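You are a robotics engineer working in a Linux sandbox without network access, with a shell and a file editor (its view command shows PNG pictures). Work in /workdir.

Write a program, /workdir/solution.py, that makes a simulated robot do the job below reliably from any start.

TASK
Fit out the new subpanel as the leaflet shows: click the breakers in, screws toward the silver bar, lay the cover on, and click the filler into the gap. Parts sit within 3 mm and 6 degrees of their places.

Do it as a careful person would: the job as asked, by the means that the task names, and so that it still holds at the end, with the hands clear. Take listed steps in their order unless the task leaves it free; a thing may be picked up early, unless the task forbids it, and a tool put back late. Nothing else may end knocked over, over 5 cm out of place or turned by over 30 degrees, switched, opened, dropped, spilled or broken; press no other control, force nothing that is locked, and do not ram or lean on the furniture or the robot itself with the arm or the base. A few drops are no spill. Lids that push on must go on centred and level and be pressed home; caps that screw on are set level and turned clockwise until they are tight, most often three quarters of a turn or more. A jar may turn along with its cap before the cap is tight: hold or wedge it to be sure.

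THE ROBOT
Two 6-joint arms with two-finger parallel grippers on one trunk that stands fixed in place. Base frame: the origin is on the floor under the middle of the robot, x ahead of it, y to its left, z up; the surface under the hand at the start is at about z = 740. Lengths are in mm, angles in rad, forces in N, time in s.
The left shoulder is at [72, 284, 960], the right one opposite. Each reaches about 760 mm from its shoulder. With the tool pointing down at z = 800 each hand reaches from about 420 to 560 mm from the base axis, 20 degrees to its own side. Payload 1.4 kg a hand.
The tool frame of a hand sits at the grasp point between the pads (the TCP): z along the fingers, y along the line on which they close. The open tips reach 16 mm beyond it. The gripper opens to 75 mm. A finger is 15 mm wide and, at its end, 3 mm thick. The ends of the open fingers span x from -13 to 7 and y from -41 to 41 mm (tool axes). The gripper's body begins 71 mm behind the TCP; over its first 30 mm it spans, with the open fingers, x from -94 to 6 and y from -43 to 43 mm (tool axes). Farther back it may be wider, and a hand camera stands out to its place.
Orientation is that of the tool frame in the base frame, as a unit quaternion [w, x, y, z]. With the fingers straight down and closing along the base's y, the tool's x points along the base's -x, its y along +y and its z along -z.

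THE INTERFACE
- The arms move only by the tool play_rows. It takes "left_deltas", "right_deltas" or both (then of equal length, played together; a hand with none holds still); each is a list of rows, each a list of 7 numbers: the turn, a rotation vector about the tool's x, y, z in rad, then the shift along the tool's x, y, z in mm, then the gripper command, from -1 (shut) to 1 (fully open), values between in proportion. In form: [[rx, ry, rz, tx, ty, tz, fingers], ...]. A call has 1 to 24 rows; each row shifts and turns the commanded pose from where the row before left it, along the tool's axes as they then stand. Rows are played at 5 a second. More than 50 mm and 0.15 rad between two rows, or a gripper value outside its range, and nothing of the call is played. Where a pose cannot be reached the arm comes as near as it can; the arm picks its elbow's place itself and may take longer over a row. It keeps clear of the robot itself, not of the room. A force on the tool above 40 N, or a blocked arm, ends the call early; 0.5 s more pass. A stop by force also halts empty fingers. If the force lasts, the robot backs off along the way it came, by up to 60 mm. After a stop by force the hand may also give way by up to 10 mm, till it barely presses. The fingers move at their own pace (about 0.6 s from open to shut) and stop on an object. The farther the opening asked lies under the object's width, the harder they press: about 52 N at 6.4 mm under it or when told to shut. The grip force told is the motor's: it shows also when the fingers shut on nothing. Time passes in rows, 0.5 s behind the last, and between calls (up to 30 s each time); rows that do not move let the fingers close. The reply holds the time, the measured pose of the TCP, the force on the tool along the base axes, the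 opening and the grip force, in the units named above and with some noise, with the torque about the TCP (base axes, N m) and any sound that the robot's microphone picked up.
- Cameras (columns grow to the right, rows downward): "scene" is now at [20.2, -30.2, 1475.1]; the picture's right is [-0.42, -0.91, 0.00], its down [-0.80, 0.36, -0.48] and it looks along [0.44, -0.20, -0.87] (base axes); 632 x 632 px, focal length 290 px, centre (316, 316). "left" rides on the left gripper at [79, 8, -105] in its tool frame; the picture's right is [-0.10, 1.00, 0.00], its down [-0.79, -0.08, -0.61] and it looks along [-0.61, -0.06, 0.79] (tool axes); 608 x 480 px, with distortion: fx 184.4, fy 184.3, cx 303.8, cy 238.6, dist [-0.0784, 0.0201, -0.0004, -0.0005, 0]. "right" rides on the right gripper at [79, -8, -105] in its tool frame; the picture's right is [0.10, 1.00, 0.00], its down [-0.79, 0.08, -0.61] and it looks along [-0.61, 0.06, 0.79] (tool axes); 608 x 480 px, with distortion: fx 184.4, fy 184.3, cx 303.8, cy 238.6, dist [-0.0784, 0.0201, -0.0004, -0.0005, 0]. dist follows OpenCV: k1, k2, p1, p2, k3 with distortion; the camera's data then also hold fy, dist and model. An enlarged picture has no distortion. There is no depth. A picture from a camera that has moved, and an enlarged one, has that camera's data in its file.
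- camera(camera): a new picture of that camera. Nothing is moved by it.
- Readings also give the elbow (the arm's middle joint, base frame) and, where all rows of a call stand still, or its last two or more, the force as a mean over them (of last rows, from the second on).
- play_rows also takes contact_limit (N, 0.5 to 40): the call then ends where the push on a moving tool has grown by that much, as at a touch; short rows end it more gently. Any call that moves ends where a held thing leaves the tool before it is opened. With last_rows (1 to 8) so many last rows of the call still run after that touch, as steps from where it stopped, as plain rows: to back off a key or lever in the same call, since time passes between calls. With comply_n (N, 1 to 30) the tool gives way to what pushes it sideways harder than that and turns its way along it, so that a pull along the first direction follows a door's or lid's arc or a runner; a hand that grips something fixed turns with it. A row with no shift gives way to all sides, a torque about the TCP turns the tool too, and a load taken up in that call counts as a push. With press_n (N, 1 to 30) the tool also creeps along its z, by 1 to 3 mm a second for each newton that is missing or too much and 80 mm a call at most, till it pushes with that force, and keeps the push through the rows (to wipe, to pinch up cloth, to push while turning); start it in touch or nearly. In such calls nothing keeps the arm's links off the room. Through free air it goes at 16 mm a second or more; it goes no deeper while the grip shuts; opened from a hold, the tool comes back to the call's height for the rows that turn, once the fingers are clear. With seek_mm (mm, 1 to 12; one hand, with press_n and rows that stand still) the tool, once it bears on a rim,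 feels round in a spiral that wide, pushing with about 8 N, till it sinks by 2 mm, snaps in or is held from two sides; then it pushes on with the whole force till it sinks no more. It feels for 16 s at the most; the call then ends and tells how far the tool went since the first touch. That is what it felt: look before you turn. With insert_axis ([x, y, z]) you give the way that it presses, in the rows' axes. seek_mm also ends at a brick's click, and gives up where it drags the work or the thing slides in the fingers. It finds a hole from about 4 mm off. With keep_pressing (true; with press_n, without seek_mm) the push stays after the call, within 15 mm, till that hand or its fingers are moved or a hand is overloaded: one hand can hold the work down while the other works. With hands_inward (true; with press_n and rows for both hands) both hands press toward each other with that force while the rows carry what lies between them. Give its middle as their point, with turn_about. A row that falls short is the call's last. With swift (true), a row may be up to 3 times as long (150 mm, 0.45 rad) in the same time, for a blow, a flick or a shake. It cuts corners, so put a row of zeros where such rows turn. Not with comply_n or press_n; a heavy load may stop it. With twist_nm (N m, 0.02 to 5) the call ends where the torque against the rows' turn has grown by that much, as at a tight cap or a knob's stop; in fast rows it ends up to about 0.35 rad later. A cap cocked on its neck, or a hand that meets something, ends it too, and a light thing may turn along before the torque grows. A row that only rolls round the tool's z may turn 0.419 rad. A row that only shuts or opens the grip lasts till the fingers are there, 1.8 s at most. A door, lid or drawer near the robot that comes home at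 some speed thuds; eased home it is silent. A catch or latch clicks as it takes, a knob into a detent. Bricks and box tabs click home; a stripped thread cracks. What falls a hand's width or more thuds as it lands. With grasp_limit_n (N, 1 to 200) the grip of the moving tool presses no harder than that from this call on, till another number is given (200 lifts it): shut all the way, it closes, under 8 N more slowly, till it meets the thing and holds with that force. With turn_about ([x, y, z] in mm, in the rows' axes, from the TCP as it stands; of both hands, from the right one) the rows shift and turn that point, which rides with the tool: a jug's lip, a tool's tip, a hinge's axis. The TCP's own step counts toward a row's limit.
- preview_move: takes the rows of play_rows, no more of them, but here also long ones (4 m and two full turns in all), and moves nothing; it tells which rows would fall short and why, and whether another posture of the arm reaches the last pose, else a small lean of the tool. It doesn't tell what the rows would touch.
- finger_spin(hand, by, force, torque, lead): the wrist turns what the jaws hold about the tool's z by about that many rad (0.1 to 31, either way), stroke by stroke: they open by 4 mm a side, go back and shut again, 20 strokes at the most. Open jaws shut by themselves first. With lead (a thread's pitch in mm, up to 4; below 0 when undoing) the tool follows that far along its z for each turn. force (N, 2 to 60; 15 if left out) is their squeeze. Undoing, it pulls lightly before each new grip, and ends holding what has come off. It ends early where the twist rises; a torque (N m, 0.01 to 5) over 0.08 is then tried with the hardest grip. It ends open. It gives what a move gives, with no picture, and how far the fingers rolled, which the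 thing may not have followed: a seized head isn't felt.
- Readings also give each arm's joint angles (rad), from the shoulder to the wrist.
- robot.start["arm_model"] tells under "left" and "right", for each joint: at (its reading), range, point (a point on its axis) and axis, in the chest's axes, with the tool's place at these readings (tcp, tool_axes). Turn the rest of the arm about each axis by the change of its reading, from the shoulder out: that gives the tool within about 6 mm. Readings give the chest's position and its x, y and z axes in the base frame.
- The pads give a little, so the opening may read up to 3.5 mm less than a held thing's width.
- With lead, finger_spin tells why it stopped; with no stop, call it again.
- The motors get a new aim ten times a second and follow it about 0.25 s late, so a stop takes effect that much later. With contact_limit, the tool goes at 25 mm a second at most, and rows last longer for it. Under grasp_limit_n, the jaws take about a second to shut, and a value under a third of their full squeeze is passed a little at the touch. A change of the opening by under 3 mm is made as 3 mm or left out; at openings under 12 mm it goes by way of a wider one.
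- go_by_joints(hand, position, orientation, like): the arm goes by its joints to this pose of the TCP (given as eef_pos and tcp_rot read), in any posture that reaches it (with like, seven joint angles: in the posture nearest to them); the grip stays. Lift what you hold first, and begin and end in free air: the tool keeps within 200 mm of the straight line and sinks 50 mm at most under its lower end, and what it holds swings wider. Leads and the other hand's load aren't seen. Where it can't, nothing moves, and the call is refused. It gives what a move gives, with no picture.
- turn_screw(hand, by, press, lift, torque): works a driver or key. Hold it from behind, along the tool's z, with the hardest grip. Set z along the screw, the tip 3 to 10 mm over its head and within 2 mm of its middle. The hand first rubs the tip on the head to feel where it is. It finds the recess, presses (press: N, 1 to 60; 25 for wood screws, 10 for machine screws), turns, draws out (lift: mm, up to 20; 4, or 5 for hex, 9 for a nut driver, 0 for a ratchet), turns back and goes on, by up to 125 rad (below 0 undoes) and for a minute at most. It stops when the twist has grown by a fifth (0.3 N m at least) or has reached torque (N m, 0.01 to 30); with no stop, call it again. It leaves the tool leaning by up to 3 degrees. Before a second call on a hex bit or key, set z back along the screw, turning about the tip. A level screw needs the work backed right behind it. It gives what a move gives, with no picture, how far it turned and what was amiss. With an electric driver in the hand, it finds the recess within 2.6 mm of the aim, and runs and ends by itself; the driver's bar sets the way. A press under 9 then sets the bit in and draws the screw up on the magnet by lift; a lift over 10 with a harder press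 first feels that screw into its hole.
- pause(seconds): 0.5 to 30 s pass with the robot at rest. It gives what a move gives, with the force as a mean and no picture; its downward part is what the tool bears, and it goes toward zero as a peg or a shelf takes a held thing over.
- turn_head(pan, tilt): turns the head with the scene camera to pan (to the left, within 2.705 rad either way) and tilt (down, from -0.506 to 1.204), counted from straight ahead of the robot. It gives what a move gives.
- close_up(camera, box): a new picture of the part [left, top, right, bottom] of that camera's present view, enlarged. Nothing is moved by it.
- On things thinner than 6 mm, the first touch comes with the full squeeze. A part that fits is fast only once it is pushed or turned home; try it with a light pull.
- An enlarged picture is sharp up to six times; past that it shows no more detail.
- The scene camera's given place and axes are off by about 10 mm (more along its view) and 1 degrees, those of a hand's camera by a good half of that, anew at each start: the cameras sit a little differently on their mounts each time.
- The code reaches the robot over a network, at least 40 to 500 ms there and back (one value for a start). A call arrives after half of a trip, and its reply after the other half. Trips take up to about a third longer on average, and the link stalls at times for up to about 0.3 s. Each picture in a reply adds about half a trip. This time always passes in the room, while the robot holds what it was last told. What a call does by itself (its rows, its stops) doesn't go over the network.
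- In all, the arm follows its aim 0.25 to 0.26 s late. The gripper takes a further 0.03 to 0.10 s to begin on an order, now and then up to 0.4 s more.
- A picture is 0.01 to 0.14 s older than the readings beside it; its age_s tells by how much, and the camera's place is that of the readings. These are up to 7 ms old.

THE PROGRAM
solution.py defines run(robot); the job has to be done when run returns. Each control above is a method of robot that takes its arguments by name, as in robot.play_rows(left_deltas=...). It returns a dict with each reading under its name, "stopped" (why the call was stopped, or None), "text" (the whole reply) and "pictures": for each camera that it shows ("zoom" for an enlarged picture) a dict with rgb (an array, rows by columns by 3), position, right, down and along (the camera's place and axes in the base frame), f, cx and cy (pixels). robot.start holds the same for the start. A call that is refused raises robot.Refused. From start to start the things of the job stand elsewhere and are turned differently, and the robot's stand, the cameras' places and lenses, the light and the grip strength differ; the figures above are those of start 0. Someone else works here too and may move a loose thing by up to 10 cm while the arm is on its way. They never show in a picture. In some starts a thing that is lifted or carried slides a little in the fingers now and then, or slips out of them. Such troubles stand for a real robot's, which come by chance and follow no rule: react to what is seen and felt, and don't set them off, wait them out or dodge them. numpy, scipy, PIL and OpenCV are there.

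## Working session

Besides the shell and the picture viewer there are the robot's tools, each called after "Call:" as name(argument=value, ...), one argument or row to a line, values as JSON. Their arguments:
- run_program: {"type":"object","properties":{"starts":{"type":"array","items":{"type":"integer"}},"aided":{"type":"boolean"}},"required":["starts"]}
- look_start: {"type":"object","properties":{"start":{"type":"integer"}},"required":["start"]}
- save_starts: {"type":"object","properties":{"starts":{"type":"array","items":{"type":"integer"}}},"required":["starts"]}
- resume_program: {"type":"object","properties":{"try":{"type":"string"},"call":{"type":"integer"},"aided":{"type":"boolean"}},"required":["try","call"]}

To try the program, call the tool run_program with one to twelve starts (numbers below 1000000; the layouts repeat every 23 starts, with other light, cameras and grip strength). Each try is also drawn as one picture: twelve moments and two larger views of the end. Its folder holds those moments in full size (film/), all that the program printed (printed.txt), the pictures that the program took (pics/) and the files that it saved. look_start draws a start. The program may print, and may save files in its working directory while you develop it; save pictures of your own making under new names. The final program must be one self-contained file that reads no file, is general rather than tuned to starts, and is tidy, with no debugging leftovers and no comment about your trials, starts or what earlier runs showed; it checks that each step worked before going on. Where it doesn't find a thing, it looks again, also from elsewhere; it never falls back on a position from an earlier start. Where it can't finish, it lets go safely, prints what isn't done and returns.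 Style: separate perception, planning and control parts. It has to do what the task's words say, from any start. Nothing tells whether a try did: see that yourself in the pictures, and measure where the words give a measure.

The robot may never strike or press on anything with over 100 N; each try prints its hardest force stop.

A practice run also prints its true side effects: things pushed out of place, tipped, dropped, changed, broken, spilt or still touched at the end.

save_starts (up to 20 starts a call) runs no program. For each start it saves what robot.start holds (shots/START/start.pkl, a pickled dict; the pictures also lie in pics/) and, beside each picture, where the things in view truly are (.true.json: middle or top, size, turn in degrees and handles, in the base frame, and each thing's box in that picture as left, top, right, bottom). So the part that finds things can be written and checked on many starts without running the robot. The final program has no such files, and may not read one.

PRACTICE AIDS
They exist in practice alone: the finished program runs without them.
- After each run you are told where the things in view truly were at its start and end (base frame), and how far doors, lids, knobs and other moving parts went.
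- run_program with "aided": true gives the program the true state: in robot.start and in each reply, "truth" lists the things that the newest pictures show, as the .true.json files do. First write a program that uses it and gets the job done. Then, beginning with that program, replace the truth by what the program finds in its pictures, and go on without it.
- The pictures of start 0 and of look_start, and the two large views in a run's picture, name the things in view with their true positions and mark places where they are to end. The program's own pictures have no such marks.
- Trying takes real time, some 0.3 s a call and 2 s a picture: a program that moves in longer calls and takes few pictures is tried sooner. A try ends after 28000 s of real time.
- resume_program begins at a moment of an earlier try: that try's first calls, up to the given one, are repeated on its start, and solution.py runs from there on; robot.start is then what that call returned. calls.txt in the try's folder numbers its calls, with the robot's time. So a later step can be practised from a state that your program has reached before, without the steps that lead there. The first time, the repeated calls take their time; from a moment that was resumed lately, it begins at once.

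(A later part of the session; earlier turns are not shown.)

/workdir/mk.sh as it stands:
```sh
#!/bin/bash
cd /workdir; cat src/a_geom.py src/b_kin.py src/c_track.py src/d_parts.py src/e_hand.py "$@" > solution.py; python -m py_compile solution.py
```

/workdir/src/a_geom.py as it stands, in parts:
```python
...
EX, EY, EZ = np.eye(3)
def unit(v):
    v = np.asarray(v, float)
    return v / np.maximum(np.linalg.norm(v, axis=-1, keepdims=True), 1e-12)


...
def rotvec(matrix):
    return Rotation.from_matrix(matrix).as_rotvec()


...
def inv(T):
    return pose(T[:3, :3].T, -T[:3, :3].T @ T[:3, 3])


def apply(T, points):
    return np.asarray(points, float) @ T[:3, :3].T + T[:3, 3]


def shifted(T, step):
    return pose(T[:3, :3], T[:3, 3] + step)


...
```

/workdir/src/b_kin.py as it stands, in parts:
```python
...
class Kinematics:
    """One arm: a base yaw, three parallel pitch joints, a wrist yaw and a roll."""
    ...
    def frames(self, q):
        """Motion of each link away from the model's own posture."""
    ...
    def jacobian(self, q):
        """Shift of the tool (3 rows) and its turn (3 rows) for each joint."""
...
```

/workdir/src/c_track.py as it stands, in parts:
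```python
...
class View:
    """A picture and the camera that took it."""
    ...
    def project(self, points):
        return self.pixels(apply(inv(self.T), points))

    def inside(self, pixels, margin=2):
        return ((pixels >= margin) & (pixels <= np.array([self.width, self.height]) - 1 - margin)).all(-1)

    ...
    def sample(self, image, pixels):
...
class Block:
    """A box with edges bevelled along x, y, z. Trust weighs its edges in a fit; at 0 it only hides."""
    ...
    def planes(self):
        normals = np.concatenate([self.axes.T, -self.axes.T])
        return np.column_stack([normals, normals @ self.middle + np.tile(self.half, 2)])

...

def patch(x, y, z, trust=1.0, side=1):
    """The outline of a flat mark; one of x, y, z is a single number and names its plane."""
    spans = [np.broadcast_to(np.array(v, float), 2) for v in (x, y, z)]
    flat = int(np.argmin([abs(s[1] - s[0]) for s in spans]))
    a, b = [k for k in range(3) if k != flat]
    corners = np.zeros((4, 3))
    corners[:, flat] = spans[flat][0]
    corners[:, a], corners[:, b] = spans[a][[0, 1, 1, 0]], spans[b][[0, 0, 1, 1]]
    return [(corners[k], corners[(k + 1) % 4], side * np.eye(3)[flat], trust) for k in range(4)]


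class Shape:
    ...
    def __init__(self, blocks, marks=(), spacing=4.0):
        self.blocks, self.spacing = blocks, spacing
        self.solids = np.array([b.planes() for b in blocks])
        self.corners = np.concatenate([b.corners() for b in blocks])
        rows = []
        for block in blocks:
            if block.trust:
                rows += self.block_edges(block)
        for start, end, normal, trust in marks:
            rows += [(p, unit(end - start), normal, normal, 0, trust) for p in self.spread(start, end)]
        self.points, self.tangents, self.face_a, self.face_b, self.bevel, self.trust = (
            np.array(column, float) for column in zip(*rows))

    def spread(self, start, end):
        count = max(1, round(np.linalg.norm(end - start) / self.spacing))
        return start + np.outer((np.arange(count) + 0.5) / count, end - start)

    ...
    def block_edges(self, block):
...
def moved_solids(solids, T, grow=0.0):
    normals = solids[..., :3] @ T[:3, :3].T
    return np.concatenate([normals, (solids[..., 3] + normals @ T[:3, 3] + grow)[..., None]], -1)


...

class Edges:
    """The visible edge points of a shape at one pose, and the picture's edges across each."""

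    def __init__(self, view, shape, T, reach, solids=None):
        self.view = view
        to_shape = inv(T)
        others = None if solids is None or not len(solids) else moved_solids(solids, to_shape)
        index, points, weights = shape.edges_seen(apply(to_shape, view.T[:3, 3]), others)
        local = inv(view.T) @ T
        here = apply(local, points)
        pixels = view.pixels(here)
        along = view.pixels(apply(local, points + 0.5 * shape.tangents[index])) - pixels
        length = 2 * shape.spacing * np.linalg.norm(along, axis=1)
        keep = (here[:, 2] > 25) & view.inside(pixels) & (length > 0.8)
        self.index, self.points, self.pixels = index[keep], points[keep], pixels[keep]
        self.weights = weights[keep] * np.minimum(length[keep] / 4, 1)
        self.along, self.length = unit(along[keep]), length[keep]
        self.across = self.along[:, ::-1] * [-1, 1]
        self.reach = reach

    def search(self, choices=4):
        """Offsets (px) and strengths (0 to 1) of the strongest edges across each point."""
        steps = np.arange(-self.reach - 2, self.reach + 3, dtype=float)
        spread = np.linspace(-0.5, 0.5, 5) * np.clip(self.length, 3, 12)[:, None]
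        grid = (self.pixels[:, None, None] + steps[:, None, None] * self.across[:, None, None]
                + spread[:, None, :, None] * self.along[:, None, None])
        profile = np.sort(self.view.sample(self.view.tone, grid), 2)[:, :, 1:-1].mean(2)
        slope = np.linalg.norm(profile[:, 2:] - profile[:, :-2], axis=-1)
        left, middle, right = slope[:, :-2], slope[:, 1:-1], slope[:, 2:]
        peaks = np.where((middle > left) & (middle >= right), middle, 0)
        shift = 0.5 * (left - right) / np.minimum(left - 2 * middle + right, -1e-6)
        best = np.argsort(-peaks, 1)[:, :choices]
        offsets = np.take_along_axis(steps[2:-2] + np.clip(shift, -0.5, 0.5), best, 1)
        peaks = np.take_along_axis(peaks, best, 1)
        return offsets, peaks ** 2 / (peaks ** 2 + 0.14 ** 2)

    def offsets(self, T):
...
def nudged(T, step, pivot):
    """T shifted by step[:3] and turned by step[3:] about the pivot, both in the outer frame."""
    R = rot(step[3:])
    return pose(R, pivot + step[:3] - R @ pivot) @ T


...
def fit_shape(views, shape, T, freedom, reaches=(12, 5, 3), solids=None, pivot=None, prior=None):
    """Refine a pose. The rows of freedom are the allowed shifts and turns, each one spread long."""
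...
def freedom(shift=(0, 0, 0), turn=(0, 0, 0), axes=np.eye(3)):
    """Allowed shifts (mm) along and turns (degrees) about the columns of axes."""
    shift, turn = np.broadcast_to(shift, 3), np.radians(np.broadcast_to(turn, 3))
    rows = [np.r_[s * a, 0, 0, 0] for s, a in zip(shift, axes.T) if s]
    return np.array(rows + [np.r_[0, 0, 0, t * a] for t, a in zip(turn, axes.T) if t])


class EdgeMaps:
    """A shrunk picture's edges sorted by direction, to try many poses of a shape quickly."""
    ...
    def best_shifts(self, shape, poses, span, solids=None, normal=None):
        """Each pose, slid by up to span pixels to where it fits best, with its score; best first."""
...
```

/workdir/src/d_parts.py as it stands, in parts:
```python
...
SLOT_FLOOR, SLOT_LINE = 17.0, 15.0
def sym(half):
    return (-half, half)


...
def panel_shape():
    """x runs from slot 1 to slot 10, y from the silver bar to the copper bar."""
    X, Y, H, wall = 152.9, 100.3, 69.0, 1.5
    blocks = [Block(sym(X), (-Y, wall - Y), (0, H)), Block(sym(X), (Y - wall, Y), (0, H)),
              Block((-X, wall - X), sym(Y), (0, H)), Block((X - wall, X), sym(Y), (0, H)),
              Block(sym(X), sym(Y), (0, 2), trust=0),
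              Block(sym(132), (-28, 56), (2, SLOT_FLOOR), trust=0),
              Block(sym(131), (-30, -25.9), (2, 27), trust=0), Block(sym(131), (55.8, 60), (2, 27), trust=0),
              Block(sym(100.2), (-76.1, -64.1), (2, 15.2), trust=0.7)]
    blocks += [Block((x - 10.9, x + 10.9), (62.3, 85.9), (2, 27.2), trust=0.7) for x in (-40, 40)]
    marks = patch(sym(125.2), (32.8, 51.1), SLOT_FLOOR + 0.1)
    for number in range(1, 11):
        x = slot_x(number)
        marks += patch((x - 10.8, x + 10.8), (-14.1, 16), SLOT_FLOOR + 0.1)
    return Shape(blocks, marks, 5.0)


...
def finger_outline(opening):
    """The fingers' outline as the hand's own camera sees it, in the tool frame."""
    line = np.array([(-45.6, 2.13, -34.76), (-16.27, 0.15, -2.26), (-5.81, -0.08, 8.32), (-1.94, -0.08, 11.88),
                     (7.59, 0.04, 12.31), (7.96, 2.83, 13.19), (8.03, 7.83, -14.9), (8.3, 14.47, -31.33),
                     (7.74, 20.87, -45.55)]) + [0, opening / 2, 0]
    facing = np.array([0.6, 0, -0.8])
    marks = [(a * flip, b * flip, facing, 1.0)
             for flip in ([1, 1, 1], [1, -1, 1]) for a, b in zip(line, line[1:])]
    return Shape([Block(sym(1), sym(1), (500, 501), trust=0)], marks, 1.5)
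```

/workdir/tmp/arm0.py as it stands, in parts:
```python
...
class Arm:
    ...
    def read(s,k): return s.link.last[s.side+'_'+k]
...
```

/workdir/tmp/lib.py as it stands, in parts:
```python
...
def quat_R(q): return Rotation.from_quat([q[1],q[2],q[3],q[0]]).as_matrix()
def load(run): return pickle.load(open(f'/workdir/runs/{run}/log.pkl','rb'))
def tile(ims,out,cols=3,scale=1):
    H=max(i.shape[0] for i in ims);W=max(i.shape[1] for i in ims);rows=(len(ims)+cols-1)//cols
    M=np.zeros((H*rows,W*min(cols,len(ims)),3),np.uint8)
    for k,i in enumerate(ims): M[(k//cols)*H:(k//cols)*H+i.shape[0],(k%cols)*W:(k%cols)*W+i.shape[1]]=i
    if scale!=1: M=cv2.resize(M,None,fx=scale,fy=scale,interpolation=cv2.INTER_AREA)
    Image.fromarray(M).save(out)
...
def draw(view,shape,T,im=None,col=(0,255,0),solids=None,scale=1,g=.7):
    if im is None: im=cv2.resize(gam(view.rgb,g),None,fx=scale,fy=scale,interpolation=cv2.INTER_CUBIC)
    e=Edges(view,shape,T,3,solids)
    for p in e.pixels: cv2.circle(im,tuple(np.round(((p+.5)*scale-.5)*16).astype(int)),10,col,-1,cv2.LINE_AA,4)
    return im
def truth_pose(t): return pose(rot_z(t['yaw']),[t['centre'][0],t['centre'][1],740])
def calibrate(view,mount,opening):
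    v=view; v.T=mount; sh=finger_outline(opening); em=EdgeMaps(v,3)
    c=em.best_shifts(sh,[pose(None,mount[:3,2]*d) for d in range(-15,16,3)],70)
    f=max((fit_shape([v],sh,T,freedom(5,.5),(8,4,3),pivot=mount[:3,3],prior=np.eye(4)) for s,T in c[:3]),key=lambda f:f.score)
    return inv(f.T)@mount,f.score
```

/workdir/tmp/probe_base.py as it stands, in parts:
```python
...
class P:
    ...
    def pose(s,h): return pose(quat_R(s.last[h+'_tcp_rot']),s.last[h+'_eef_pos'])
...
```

```bash
cd /workdir; cat > tmp/t.py <<'E'
exec(open('/workdir/tmp/lib.py').read())
from scipy.optimize import least_squares
PAN=panel_shape(); D={}
def torques(K,q,load=0):
    F=K.frames(q); T=F[-1]@K.tool0
    pts=[(apply(F[1],K.points[2]),1.2,2),(apply(F[2],K.points[3]),0.9,3),(apply(T,[-44,0,-170]),0.4,4),(apply(T,[-35,0,-100]),0.75,6)]
    out=np.zeros(6)
    for k in range(6):
        a=F[k][:3,:3]@K.axes[k]; o=apply(F[k],K.points[k])
        out[k]=sum(m*np.cross(p-o,-EZ)@a for p,m,n in pts if k<n)*9.81e-3
    return out
for run in ('008_start8','008_start7'):
    st,log=load(run); last=dict(st)
    pan=truth_pose([t for t in st['truth'] if t['name']=='new subpanel'][0]); mounts={}
    for name,kw,r in log:
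        last.update(r)
        if name in('close_up','camera'):
            h=kw['camera']; v=View(list(r['pictures'].values())[0]); Tr=pose(quat_R(last[h+'_tcp_rot']),last[h+'_eef_pos']); q=np.array(last[h+'_joint angles'])[Kinematics.JOINTS]
            K=Kinematics(st['arm_model'][h],np.array(st['chest position']))
            if name=='close_up':
                told=inv(Tr)@v.told; m,s=calibrate(v,told,last[h+'_finger_gap']); mounts[h]=(told,m); continue
            told,m=mounts[h]; Tr=v.told@inv(told); v.T=Tr@m
            D.setdefault((run,h),[]).append(dict(v=v,q=q,Tr=Tr,K=K,tau=torques(K,q),pan=pan,J=K.jacobian(q),m=m))
def model(x,s): 
    d=x[:6]+x[6:12]*s['tau']; return nudged(s['Tr'],s['J']@d,s['Tr'][:3,3])
X={k:np.r_[0,0,0,0,0,0,0,.0015,.002,.015,.015,0] for k in D}
for it in range(3):
  for k,S in D.items():
    for s in S:
        Tm=model(X[k],s); v=s['v']; v.T=Tm@s['m']; pan=s['pan']; em=EdgeMaps(v,2); eye=v.T[:3,3]; ray=unit(pan[:3,3]-eye)
        c=em.best_shifts(PAN,[nudged(pan,np.r_[ray*d,ray*np.radians(a)],pan[:3,3]) for d in(-12,0,12) for a in (-2,0,2)] if it<2 else [pan],20 if it==0 else 8)
        f=max((fit_shape([v],PAN,T,freedom(8,2),(4,3,2),pivot=Tm[:3,3],prior=pan) for T in [pan]+[t for _,t in c[:2]]),key=lambda f:f.score)
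        s['Tt']=pan@inv(f.T)@Tm; s['score']=f.score
    def res(x):
        r=[]
        for s in S:
            Tm=model(x,s); r+=list(np.r_[(s['Tt'][:3,3]-Tm[:3,3]-x[12:15])/3,np.degrees(rotvec(s['Tt'][:3,:3]@Tm[:3,:3].T))/.5]*(s['score']>.45))
        return np.r_[r,x[:6]/.03,x[6:12]/[.001,.01,.01,.05,.05,.05],x[12:15]/2]
    o=least_squares(res,np.r_[X[k][:12],0,0,0],loss='cauchy'); X[k]=o.x
    r=o.fun[:-15].reshape(-1,6)*[3,3,3,.5,.5,.5]
    print(it,k,np.degrees(o.x[:6]),np.degrees(o.x[6:12]),o.x[12:],'med',np.median(abs(r),0),'score',np.median([s['score'] for s in S]).round(2))
for S in D.values():
    for s in S: s.pop('v'); s.pop('K')
pickle.dump((D,X),open('tmp/sag.pkl','wb'))
E
time python tmp/t.py
```

```text
0 ('008_start8', 'left') [ 0.11 -0.36  0.93  3.61  1.02 -0.28] [ 0.    0.06 -0.04  0.32  0.44 -0.05] [19.53  1.24 -4.57] med [1.3  0.99 0.79 0.15 0.19 0.1 ] score 0.63
0 ('008_start8', 'right') [ 0.08 -0.24  1.09  1.28  0.4  -0.42] [-0.    0.03  0.06  0.56  0.45  0.21] [12.51  0.42 -0.15] med [1.59 1.53 0.94 0.71 0.3  0.1 ] score 0.66
0 ('008_start7', 'left') [-0.63 -0.33  0.61 -1.35 -0.96  2.27] [ 0.    0.03 -0.01 -0.06  0.64 -0.79] [-5.42 -0.09 -1.49] med [1.21 0.87 1.97 0.1  0.18 0.13] score 0.62
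0 ('008_start7', 'right') [-0.58  0.6  -0.42  0.63 -2.71  2.47] [ 0.   -0.02  0.18  0.68  0.9  -0.9 ] [ 5.98 -7.26 -1.02] med [0.48 0.49 1.11 0.28 0.13 0.13] score 0.55
1 ('008_start8', 'left') [ 0.15 -0.3   1.18  3.26  1.03 -0.32] [-0.    0.03  0.04  0.08  1.01 -0.01] [19.6   0.59 -1.28] med [1.9  1.54 1.29 0.19 0.37 0.28] score 0.64
1 ('008_start8', 'right') [-0.08 -0.26  1.2   1.37  0.22 -0.6 ] [ 0.    0.01  0.04  0.72  0.92 -0.44] [13.05  0.3  -0.34] med [1.6  2.11 1.18 0.63 0.25 0.14] score 0.63
1 ('008_start7', 'left') [-0.69 -0.35  0.52 -1.24 -0.96  2.3 ] [-0.    0.03 -0.05  0.19  0.35 -0.39] [-6.17  0.25 -3.25] med [1.01 1.12 2.01 0.09 0.16 0.16] score 0.64
1 ('008_start7', 'right') [-0.43  0.28 -0.36  0.73 -2.75  2.68] [ 0.    0.01  0.18  0.57  0.71 -0.67] [ 6.96 -8.48 -1.12] med [0.37 0.68 0.67 0.28 0.14 0.16] score 0.55
2 ('008_start8', 'left') [ 0.07 -0.18  0.71  3.    1.13 -0.35] [0.   0.03 0.14 0.03 1.01 0.59] [18.19  0.1  -0.55] med [3.05 1.22 1.48 0.37 0.38 0.2 ] score 0.63
2 ('008_start8', 'right') [-0.2  -0.58  1.59  0.87  0.48 -0.76] [ 0.    0.04  0.04  1.16 -0.07  0.04] [10.76  1.42  0.53] med [3.04 1.27 1.34 0.5  0.32 0.14] score 0.61
2 ('008_start7', 'left') [-0.62 -0.4   0.36 -1.08 -0.92  2.29] [ 0.    0.03 -0.01  0.04  0.58 -0.84] [-5.59  0.32 -3.12] med [0.82 0.9  2.05 0.11 0.14 0.1 ] score 0.64
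2 ('008_start7', 'right') [-0.47  0.35 -0.32  0.74 -2.72  2.65] [-0.    0.02  0.15  0.6   0.66 -0.72] [ 6.42 -8.31 -1.13] med [0.33 0.55 1.29 0.24 0.12 0.14] score 0.55
real	0m34.931s
user	0m34.658s
sys	0m0.440s
```

```bash
cd /workdir; cat >> tmp/t.py <<'E'
E
python - <<'E'
s=open('/workdir/tmp/t.py').read()
s=s.replace("for S in D.values():\n    for s in S: s.pop('v'); s.pop('K')","""ims=[]
for k,S in D.items():
    for s in S[2::9]:
        v=s['v']; v.T=s['Tt']@s['m']; im=draw(v,PAN,s['pan'],scale=2); c=(v.project(s['pan'][:3,3])*2).astype(int); x=np.clip(c[0]-220,0,1216-440); y=np.clip(c[1]-200,0,960-340); im=im[y:y+340,x:x+440].copy(); cv2.putText(im,'%.2f'%s['score'],(5,20),0,.6,(255,0,0),2); ims.append(im)
tile(ims,'tmp/a.png',3)
for S in D.values():
    for s in S: s.pop('v'); s.pop('K')""")
open('/workdir/tmp/t.py','w').write(s)
E
python tmp/t.py >/dev/null
```

```text
(no output)
```

View /workdir/tmp/a.png

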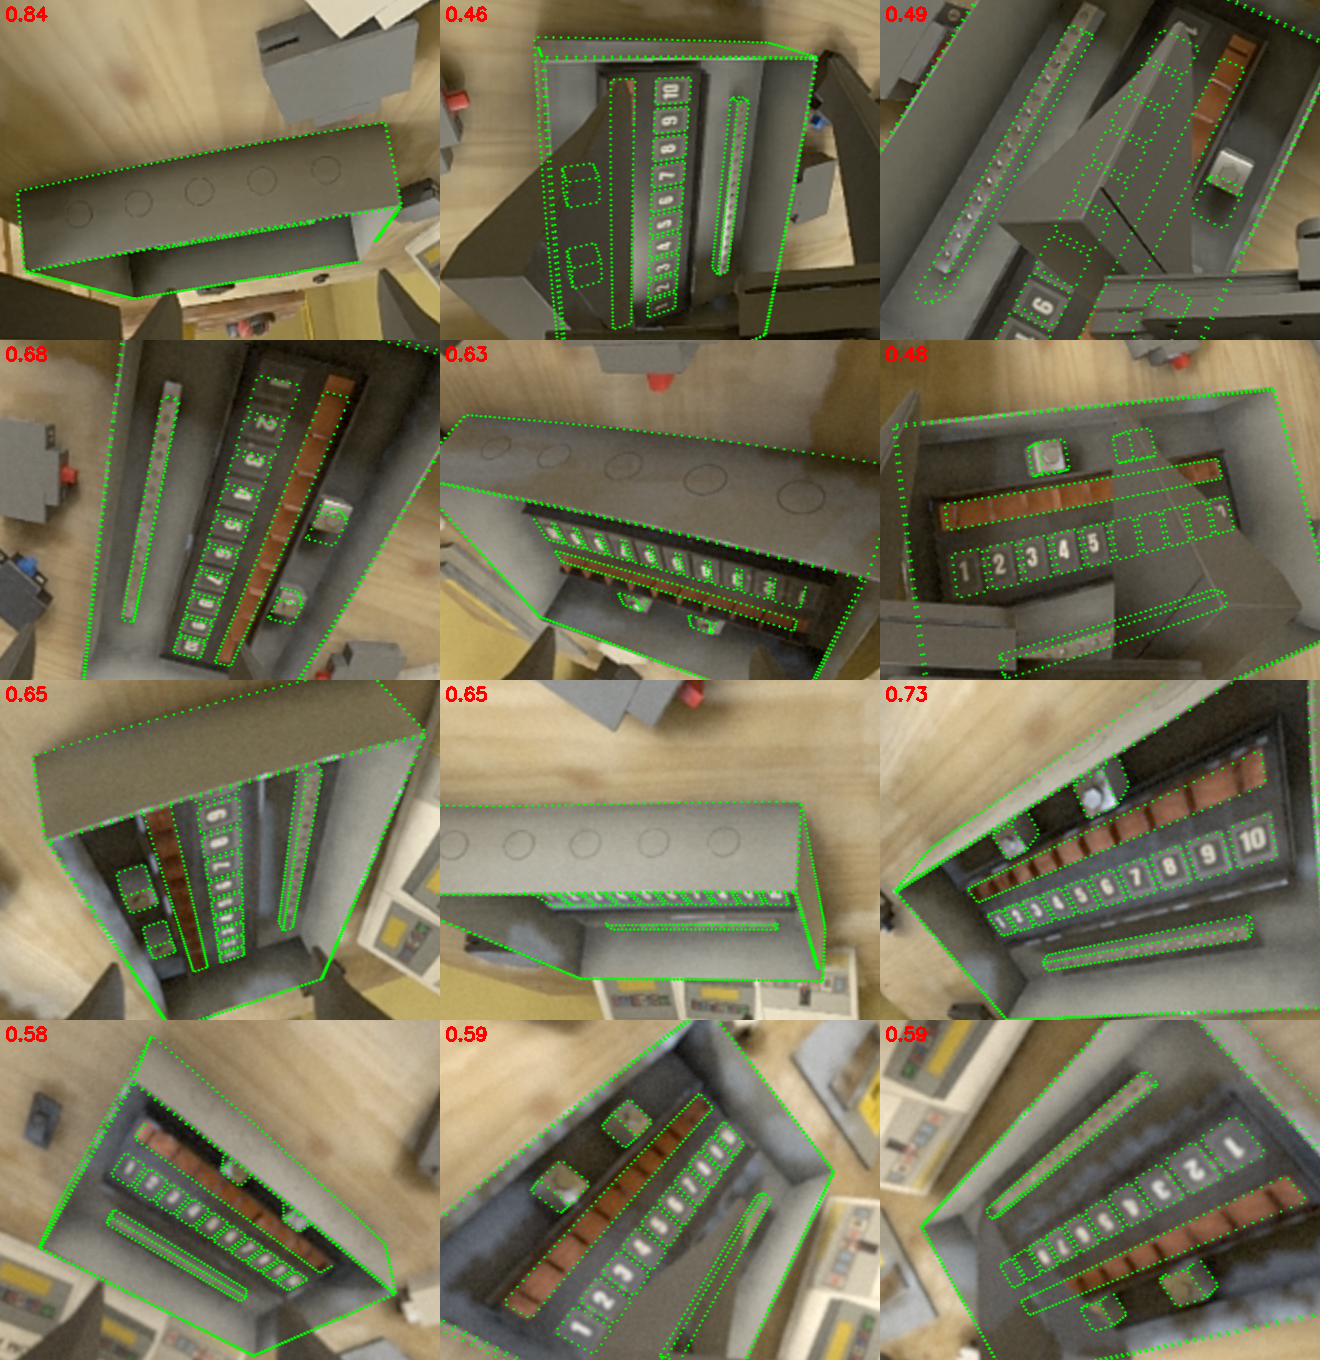

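```bash
cd /workdir; python - <<'E'
s=open('src/c_track.py').read()
s=s.replace('''def patch(x, y, z, trust=1.0, side=1):
    """The outline of a flat mark; one of x, y, z is a single number and names its plane."""
    spans = [np.broadcast_to(np.array(v, float), 2) for v in (x, y, z)]
    flat = int(np.argmin([abs(s[1] - s[0]) for s in spans]))
    a, b = [k for k in range(3) if k != flat]
    corners = np.zeros((4, 3))
    corners[:, flat] = spans[flat][0]
    corners[:, a], corners[:, b] = spans[a][[0, 1, 1, 0]], spans[b][[0, 0, 1, 1]]
    return [(corners[k], corners[(k + 1) % 4], side * np.eye(3)[flat], trust) for k in range(4)]
''','''def patch(x, y, z, tint=(0, 0, 0), trust=1.0, side=1):
    """The outline of a flat mark; the one of x, y, z that is a single number names its plane.

    The tint tells in which colours the mark outshines its ground, where that is known.
    """
    spans = [np.broadcast_to(np.array(v, float), 2) for v in (x, y, z)]
    flat = int(np.argmin([abs(s[1] - s[0]) for s in spans]))
    a, b = [(flat + 1) % 3, (flat + 2) % 3][::side]
    corners = np.zeros((4, 3))
    corners[:, flat] = spans[flat][0]
    corners[:, a], corners[:, b] = spans[a][[0, 1, 1, 0]], spans[b][[0, 0, 1, 1]]
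    return [(corners[k], corners[(k + 1) % 4], side * np.eye(3)[flat], trust, unit(tint)) for k in range(4)]
''')
s=s.replace('''                rows += self.block_edges(block)
        for start, end, normal, trust in marks:
            rows += [(p, unit(end - start), normal, normal, 0, trust) for p in self.spread(start, end)]
        self.points, self.tangents, self.face_a, self.face_b, self.bevel, self.trust = (''','''                rows += [row + (np.zeros(3),) for row in self.block_edges(block)]
        for start, end, normal, trust, tint in marks:
            rows += [(p, unit(end - start), normal, normal, 0, trust, tint) for p in self.spread(start, end)]
        self.points, self.tangents, self.face_a, self.face_b, self.bevel, self.trust, self.tints = (''')
s=s.replace('''        self.index, self.points, self.pixels = index[keep], points[keep], pixels[keep]
''','''        self.tints, self.points, self.pixels = shape.tints[index[keep]], points[keep], pixels[keep]
''')
s=s.replace('''        slope = np.linalg.norm(profile[:, 2:] - profile[:, :-2], axis=-1)
''','''        slope = self.contrast(profile[:, :-2] - profile[:, 2:])
''')
s=s.replace('''        return offsets, peaks ** 2 / (peaks ** 2 + 0.14 ** 2)
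''','''        return offsets, saturate(peaks)

    def contrast(self, steps):
        """How much each point's steps in tone look like the edge expected there."""
        tinted = np.maximum(np.einsum("psc,pc->ps", steps, self.tints), 0)
        return np.where(self.tints.any(1)[:, None], tinted, np.linalg.norm(steps, axis=-1))

    def ratings(self, poses):
        """The share of these points that lie on an edge of the picture, for each of some poses nearby."""
        pixels = np.stack([self.view.project(apply(T, self.points)) for T in poses], 1)
        side = lambda k: self.view.sample(self.view.tone, pixels + k * self.across[:, None])
        strength = saturate(self.contrast(side(-1) - side(1))) * self.view.inside(pixels)
        return self.weights @ strength / max(self.weights.sum(), 1e-9)
''')
s=s.replace('''class Edges:
''','''def saturate(contrast):
    return contrast ** 2 / (contrast ** 2 + 0.14 ** 2)


class Edges:
''')
open('src/c_track.py','w').write(s)
s=open('src/d_parts.py').read()
s=s.replace('''    marks = patch(sym(125.2), (32.8, 51.1), SLOT_FLOOR + 0.1)
''','''    marks = patch(sym(125.2), (32.8, 51.1), SLOT_FLOOR + 0.1, tint=(3, 1, 0))
''').replace('''(-14.1, 16), SLOT_FLOOR + 0.1)
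''','''(-14.1, 16), SLOT_FLOOR + 0.1, tint=(1, 1, 1))
        blocks.append(Block((x - 0.5, x + 0.5), (34.7, 49.2), (SLOT_FLOOR, 28.8), trust=0.6))
''').replace("facing, 1.0)","facing, 1.0, np.zeros(3))")
open('src/d_parts.py','w').write(s)
E
cat >> src/e_hand.py <<'E'


def hand_solids(opening):
    """Convex solids that hold the fingers and their rail, as planes in the tool frame."""
    finger = np.array([[0, -1, 0, 0.5], [1, 0, 0, 9], [0, 0, 1, 15], [0, 0, -1, 75],
                       [-0.62, 0, 0.78, 12.5], [0, 0.92, 0.39, 9]])
    finger[:, 3] += finger[:, 1] * opening / 2
    rail = Block((-100, 10), sym(max(45, opening / 2 + 30)), (-90, -58)).planes()
    return np.array([finger, finger * [1, -1, 1, 1], rail])
E
python - <<'E'
s=open('/workdir/tmp/t.py').read()
s=s.replace("""        c=em.best_shifts(PAN,[nudged(pan,np.r_[ray*d,ray*np.radians(a)],pan[:3,3]) for d in(-12,0,12) for a in (-2,0,2)] if it<2 else [pan],20 if it==0 else 8)
        f=max((fit_shape([v],PAN,T,freedom(8,2),(4,3,2),pivot=Tm[:3,3],prior=pan) for T in [pan]+[t for _,t in c[:2]]),key=lambda f:f.score)
""","""        sol=moved_solids(hand_solids(75),Tm); s['sol']=sol
        c=em.best_shifts(PAN,[nudged(pan,np.r_[ray*d,ray*np.radians(a)],pan[:3,3]) for d in(-12,0,12) for a in (-2,0,2)] if it<1 else [pan],20 if it==0 else 8,sol)
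        f=max((fit_shape([v],PAN,T,freedom(8,2),(4,3,2),sol,pivot=Tm[:3,3],prior=pan) for T in [pan]+[t for _,t in c[:2]]),key=lambda f:f.score)
        Ts=[shifted(f.T,f.T[:3,0]*d) for d in np.arange(-30,30.1,.75)]; rt=Edges(v,PAN,f.T,0,sol).ratings(Ts)
        f=fit_shape([v],PAN,Ts[rt.argmax()],freedom(8,2),(3,2),sol,pivot=Tm[:3,3],prior=pan)
""").replace("im=draw(v,PAN,s['pan'],scale=2)","im=draw(v,PAN,s['pan'],scale=2,solids=moved_solids(hand_solids(75),s['Tt']))")
open('/workdir/tmp/t.py','w').write(s)
E
time python tmp/t.py
```

```text
0 ('008_start8', 'left') [-0.03  0.07  0.83  3.21  1.07 -0.45] [ 0.    0.04 -0.01  0.31  0.05 -0.15] [17.17  0.99 -2.7 ] med [1.49 0.93 1.07 0.13 0.25 0.22] score 0.76
0 ('008_start8', 'right') [ 0.08 -0.24  0.6   1.51  0.46 -0.48] [-0.    0.05  0.13  0.52  0.53  0.41] [13.45  0.57 -0.17] med [1.26 1.8  0.93 0.71 0.28 0.12] score 0.76
0 ('008_start7', 'left') [-0.53 -0.7   0.33 -1.08 -0.86  2.39] [-0.    0.04 -0.05  0.51  0.32 -0.65] [-4.9   0.93 -4.75] med [0.82 1.7  2.27 0.18 0.24 0.19] score 0.65
0 ('008_start7', 'right') [-0.25 -0.29 -0.18  0.76 -2.66  2.87] [ 0.    0.03  0.22  0.48  0.79 -0.97] [ 8.4  -8.82 -1.13] med [1.64 1.24 2.26 0.82 0.3  0.25] score 0.64
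1 ('008_start8', 'left') [-0.01 -0.17  0.58  3.24  1.11 -0.43] [ 0.    0.05  0.12 -0.02  0.7   0.44] [17.84  0.53 -1.18] med [1.73 0.86 1.29 0.27 0.25 0.25] score 0.76
1 ('008_start8', 'right') [ 0.02 -0.35  0.47  1.48  0.44 -0.59] [-0.    0.06  0.17  0.47  0.74 -0.17] [13.35  0.4  -0.03] med [1.85 1.76 0.94 0.64 0.35 0.15] score 0.76
1 ('008_start7', 'left') [-0.5  -0.53  0.29 -1.05 -0.81  2.44] [ 0.    0.04 -0.05  0.35  0.28 -0.72] [-5.28  1.02 -4.22] med [0.83 1.38 2.09 0.23 0.26 0.23] score 0.65
1 ('008_start7', 'right') [-0.33 -0.35 -0.22  0.79 -2.69  2.84] [-0.    0.04  0.23  0.56  0.83 -0.47] [ 8.46 -8.49 -1.4 ] med [1.72 1.14 2.01 0.72 0.3  0.19] score 0.66
2 ('008_start8', 'left') [-0.04 -0.15  0.56  3.19  1.1  -0.45] [0.   0.05 0.12 0.03 0.69 0.36] [17.48  0.46 -1.15] med [1.71 0.88 1.44 0.23 0.28 0.25] score 0.76
2 ('008_start8', 'right') [ 0.05 -0.33  0.52  1.46  0.37 -0.54] [ 0.    0.05  0.16  0.51  0.81 -0.2 ] [13.26  0.23 -0.09] med [1.62 1.71 0.87 0.67 0.29 0.15] score 0.76
2 ('008_start7', 'left') [-0.51 -0.51  0.28 -1.08 -0.81  2.44] [ 0.    0.04 -0.05  0.37  0.29 -0.7 ] [-5.34  1.   -4.13] med [0.87 1.37 2.11 0.22 0.26 0.23] score 0.65
2 ('008_start7', 'right') [-0.34 -0.44 -0.29  0.78 -2.76  2.9 ] [ 0.    0.03  0.27  0.39  1.01 -0.48] [ 8.48 -8.71 -1.55] med [1.54 1.27 1.85 0.81 0.34 0.21] score 0.66
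real	1m5.556s
user	1m3.763s
sys	0m0.606s
```

View /workdir/tmp/a.png

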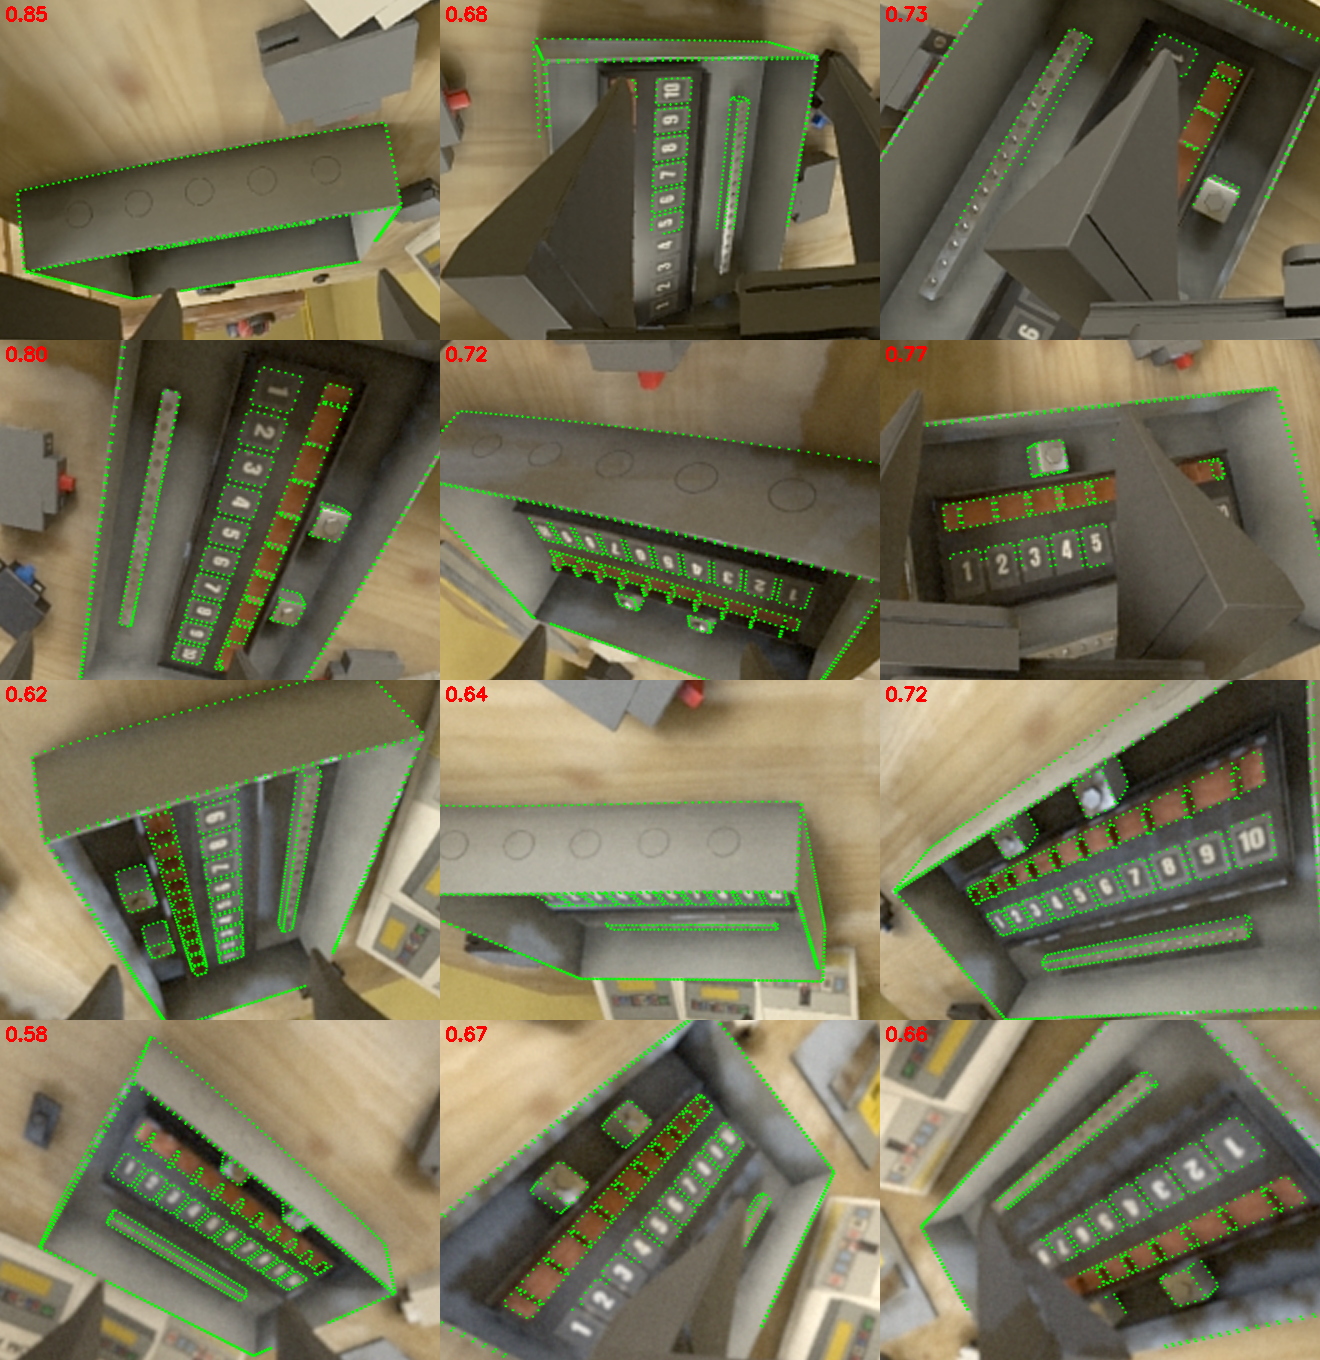

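```bash
cd /workdir; cat > tmp/t1.py <<'E'
exec(open('/workdir/tmp/lib.py').read())
from scipy.optimize import least_squares
D,X=pickle.load(open('tmp/sag.pkl','rb'))
def terms(s,prev):
    J=s['J']; R=s['Tr'][:3,:3]; I=np.eye(3); Z=np.zeros((3,3)); d=np.radians(1)
    az=s['q'][0]
    mv=np.sign(s['q']-prev['q'])
    return dict(b=J*2*d, sag=J*s['tau']*d*[0,.1,.2,1,1,1], slack=J*np.tanh(s['tau']/.05)*d*[0,0,0,1,1,1], move=J*mv*d*.5,
      base=np.r_[I,Z]*10, mount=np.r_[R,Z]*4, mrot=np.r_[-np.cross((R@[79,0,-105])[None],R.T).T*-1*0+np.cross(R.T,-(R@[79,0,-105])).T,R]*d*.7,
      tilt=np.r_[np.cross(I[:2],s['Tr'][:3,3]-[60,0,900]).T,I[:,:2]]*d, gain=J*(s['q']-[0,.4,1.6,.7,1.57,0])*.01)
for k,S in D.items():
    print(k)
    for use in (['b','sag'],['b','sag','base'],['b','sag','mount'],['b','sag','base','mount'],['b','sag','base','mount','slack'],['b','sag','base','mount','move'],['b','sag','base','mount','slack','mrot'],['b','sag','base','mount','slack','mrot','move'],['b','sag','base','mount','slack','mrot','tilt','gain']):
        A=[];y=[]
        for p,s in zip([S[0]]+S,S):
            if s['score']<.55: continue
            t=terms(s,p); w=np.r_[[1/1.5]*3,[1/np.radians(.25)]*3]
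            A.append(np.concatenate([t[u] for u in use],1)*w[:,None]); y.append(np.r_[s['Tt'][:3,3]-s['Tr'][:3,3],rotvec(s['Tt'][:3,:3]@s['Tr'][:3,:3].T)]*w)
        A=np.concatenate(A);y=np.concatenate(y); W=np.ones(len(y))
        for _ in range(10):
            x=np.linalg.solve((A.T*W)@A+np.eye(A.shape[1]),(A.T*W)@y); r=y-A@x; W=1/(1+(r/2)**2)
        print('  ','+'.join(use).ljust(42),np.percentile(abs(r.reshape(-1,6)),68,axis=0)*np.r_[[1.5]*3,[.25]*3])
        if len(use)==7:
            i=0
            for u in use: n=t[u].shape[1]; print('        ',u,x[i:i+n]); i+=n
E
python tmp/t1.py
```

```text
('008_start8', 'left')
   b+sag                                      [4.17 3.75 2.82 0.53 1.03 0.82]
   b+sag+base                                 [2.84 1.31 1.95 0.35 0.51 0.45]
   b+sag+mount                                [4.95 3.73 3.21 0.51 0.97 0.85]
   b+sag+base+mount                           [2.82 0.83 1.87 0.36 0.5  0.44]
   b+sag+base+mount+slack                     [2.77 0.97 1.94 0.38 0.4  0.44]
   b+sag+base+mount+move                      [2.94 0.88 2.1  0.33 0.55 0.41]
   b+sag+base+mount+slack+mrot                [3.09 1.07 1.88 0.25 0.38 0.47]
   b+sag+base+mount+slack+mrot+move           [3.25 0.9  2.02 0.26 0.34 0.5 ]
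         b [ 0.03 -0.14  0.08  1.94  0.68 -0.2 ]
         sag [ 0.    0.51  0.34  0.23 -0.54  0.  ]
         base [ 1.74  0.18 -0.41]
         mount [-0.16  0.12  0.35]
         slack [ 0.    0.    0.    0.11 -0.06  0.04]
         mrot [-0.26 -0.66  0.  ]
         move [-0.13 -0.06 -0.13 -0.03 -0.24  0.09]
   b+sag+base+mount+slack+mrot+tilt+gain      [2.99 1.05 1.64 0.2  0.33 0.37]
('008_start8', 'right')
   b+sag                                      [3.39 5.39 2.22 1.12 0.56 0.25]
   b+sag+base                                 [2.29 2.17 1.22 1.01 0.43 0.2 ]
   b+sag+mount                                [3.31 3.26 2.17 1.11 0.53 0.25]
   b+sag+base+mount                           [2.17 1.87 1.26 1.07 0.41 0.2 ]
   b+sag+base+mount+slack                     [1.99 2.3  1.45 0.92 0.48 0.21]
   b+sag+base+mount+move                      [2.1  2.03 1.4  1.03 0.41 0.23]
   b+sag+base+mount+slack+mrot                [2.22 1.97 1.39 0.66 0.37 0.24]
   b+sag+base+mount+slack+mrot+move           [2.21 2.04 1.42 0.7  0.38 0.2 ]
         b [-0.15  0.01  0.09  1.23  0.16 -0.38]
         sag [ 0.    0.37  0.19  0.57 -1.21  0.03]
         base [ 1.15  0.12 -0.1 ]
         mount [0.17 0.08 0.83]
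         slack [0.   0.   0.   0.11 0.3  0.37]
         mrot [ 0.36 -0.92 -0.19]
         move [-0.15 -0.08 -0.12 -0.12 -0.14  0.08]
   b+sag+base+mount+slack+mrot+tilt+gain      [2.01 1.85 0.87 0.44 0.41 0.23]
('008_start7', 'left')
   b+sag                                      [2.15 2.87 3.77 0.4  0.36 0.31]
   b+sag+base                                 [1.2  1.98 3.63 0.36 0.33 0.35]
   b+sag+mount                                [2.04 2.66 2.97 0.4  0.37 0.31]
   b+sag+base+mount                           [1.44 1.44 2.54 0.36 0.33 0.31]
   b+sag+base+mount+slack                     [1.41 1.35 2.72 0.33 0.33 0.3 ]
   b+sag+base+mount+move                      [1.29 1.31 2.82 0.39 0.35 0.31]
   b+sag+base+mount+slack+mrot                [1.3  1.36 2.41 0.26 0.36 0.3 ]
   b+sag+base+mount+slack+mrot+move           [1.25 1.23 2.6  0.26 0.33 0.26]
         b [-0.31 -0.23  0.09 -0.44 -0.43  1.06]
         sag [ 0.    0.33 -0.46  0.44 -0.39 -0.08]
         base [-0.76  0.19 -0.43]
         mount [-0.35  0.04  0.65]
         slack [ 0.    0.    0.    0.13  0.12 -0.12]
         mrot [ 0.04 -0.29 -0.39]
         move [-0.05  0.1   0.02  0.06 -0.01 -0.22]
   b+sag+base+mount+slack+mrot+tilt+gain      [1.16 1.31 1.06 0.27 0.23 0.22]
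('008_start7', 'right')
   b+sag                                      [3.23 6.8  3.03 1.23 0.76 0.32]
   b+sag+base                                 [1.31 2.32 2.34 0.99 0.46 0.38]
   b+sag+mount                                [3.7  4.67 3.47 1.23 0.81 0.35]
   b+sag+base+mount                           [1.56 1.93 1.91 1.02 0.42 0.36]
   b+sag+base+mount+slack                     [1.55 1.77 2.05 1.01 0.37 0.34]
   b+sag+base+mount+move                      [1.42 2.01 2.27 1.07 0.51 0.29]
   b+sag+base+mount+slack+mrot                [1.59 1.78 2.19 0.98 0.29 0.33]
   b+sag+base+mount+slack+mrot+move           [1.43 1.96 2.12 0.85 0.43 0.29]
         b [-0.2  -0.34 -0.22  0.98 -1.31  1.28]
         sag [ 0.    0.43  0.73 -0.09  0.37 -0.  ]
         base [ 0.77 -0.92 -0.46]
         mount [-0.4   0.24  0.55]
         slack [0.   0.   0.   0.29 0.08 0.11]
         mrot [ 0.02 -0.47  0.37]
         move [ 0.16 -0.13  0.16  0.17 -0.26 -0.12]
   b+sag+base+mount+slack+mrot+tilt+gain      [1.55 1.99 2.1  0.79 0.33 0.23]
```

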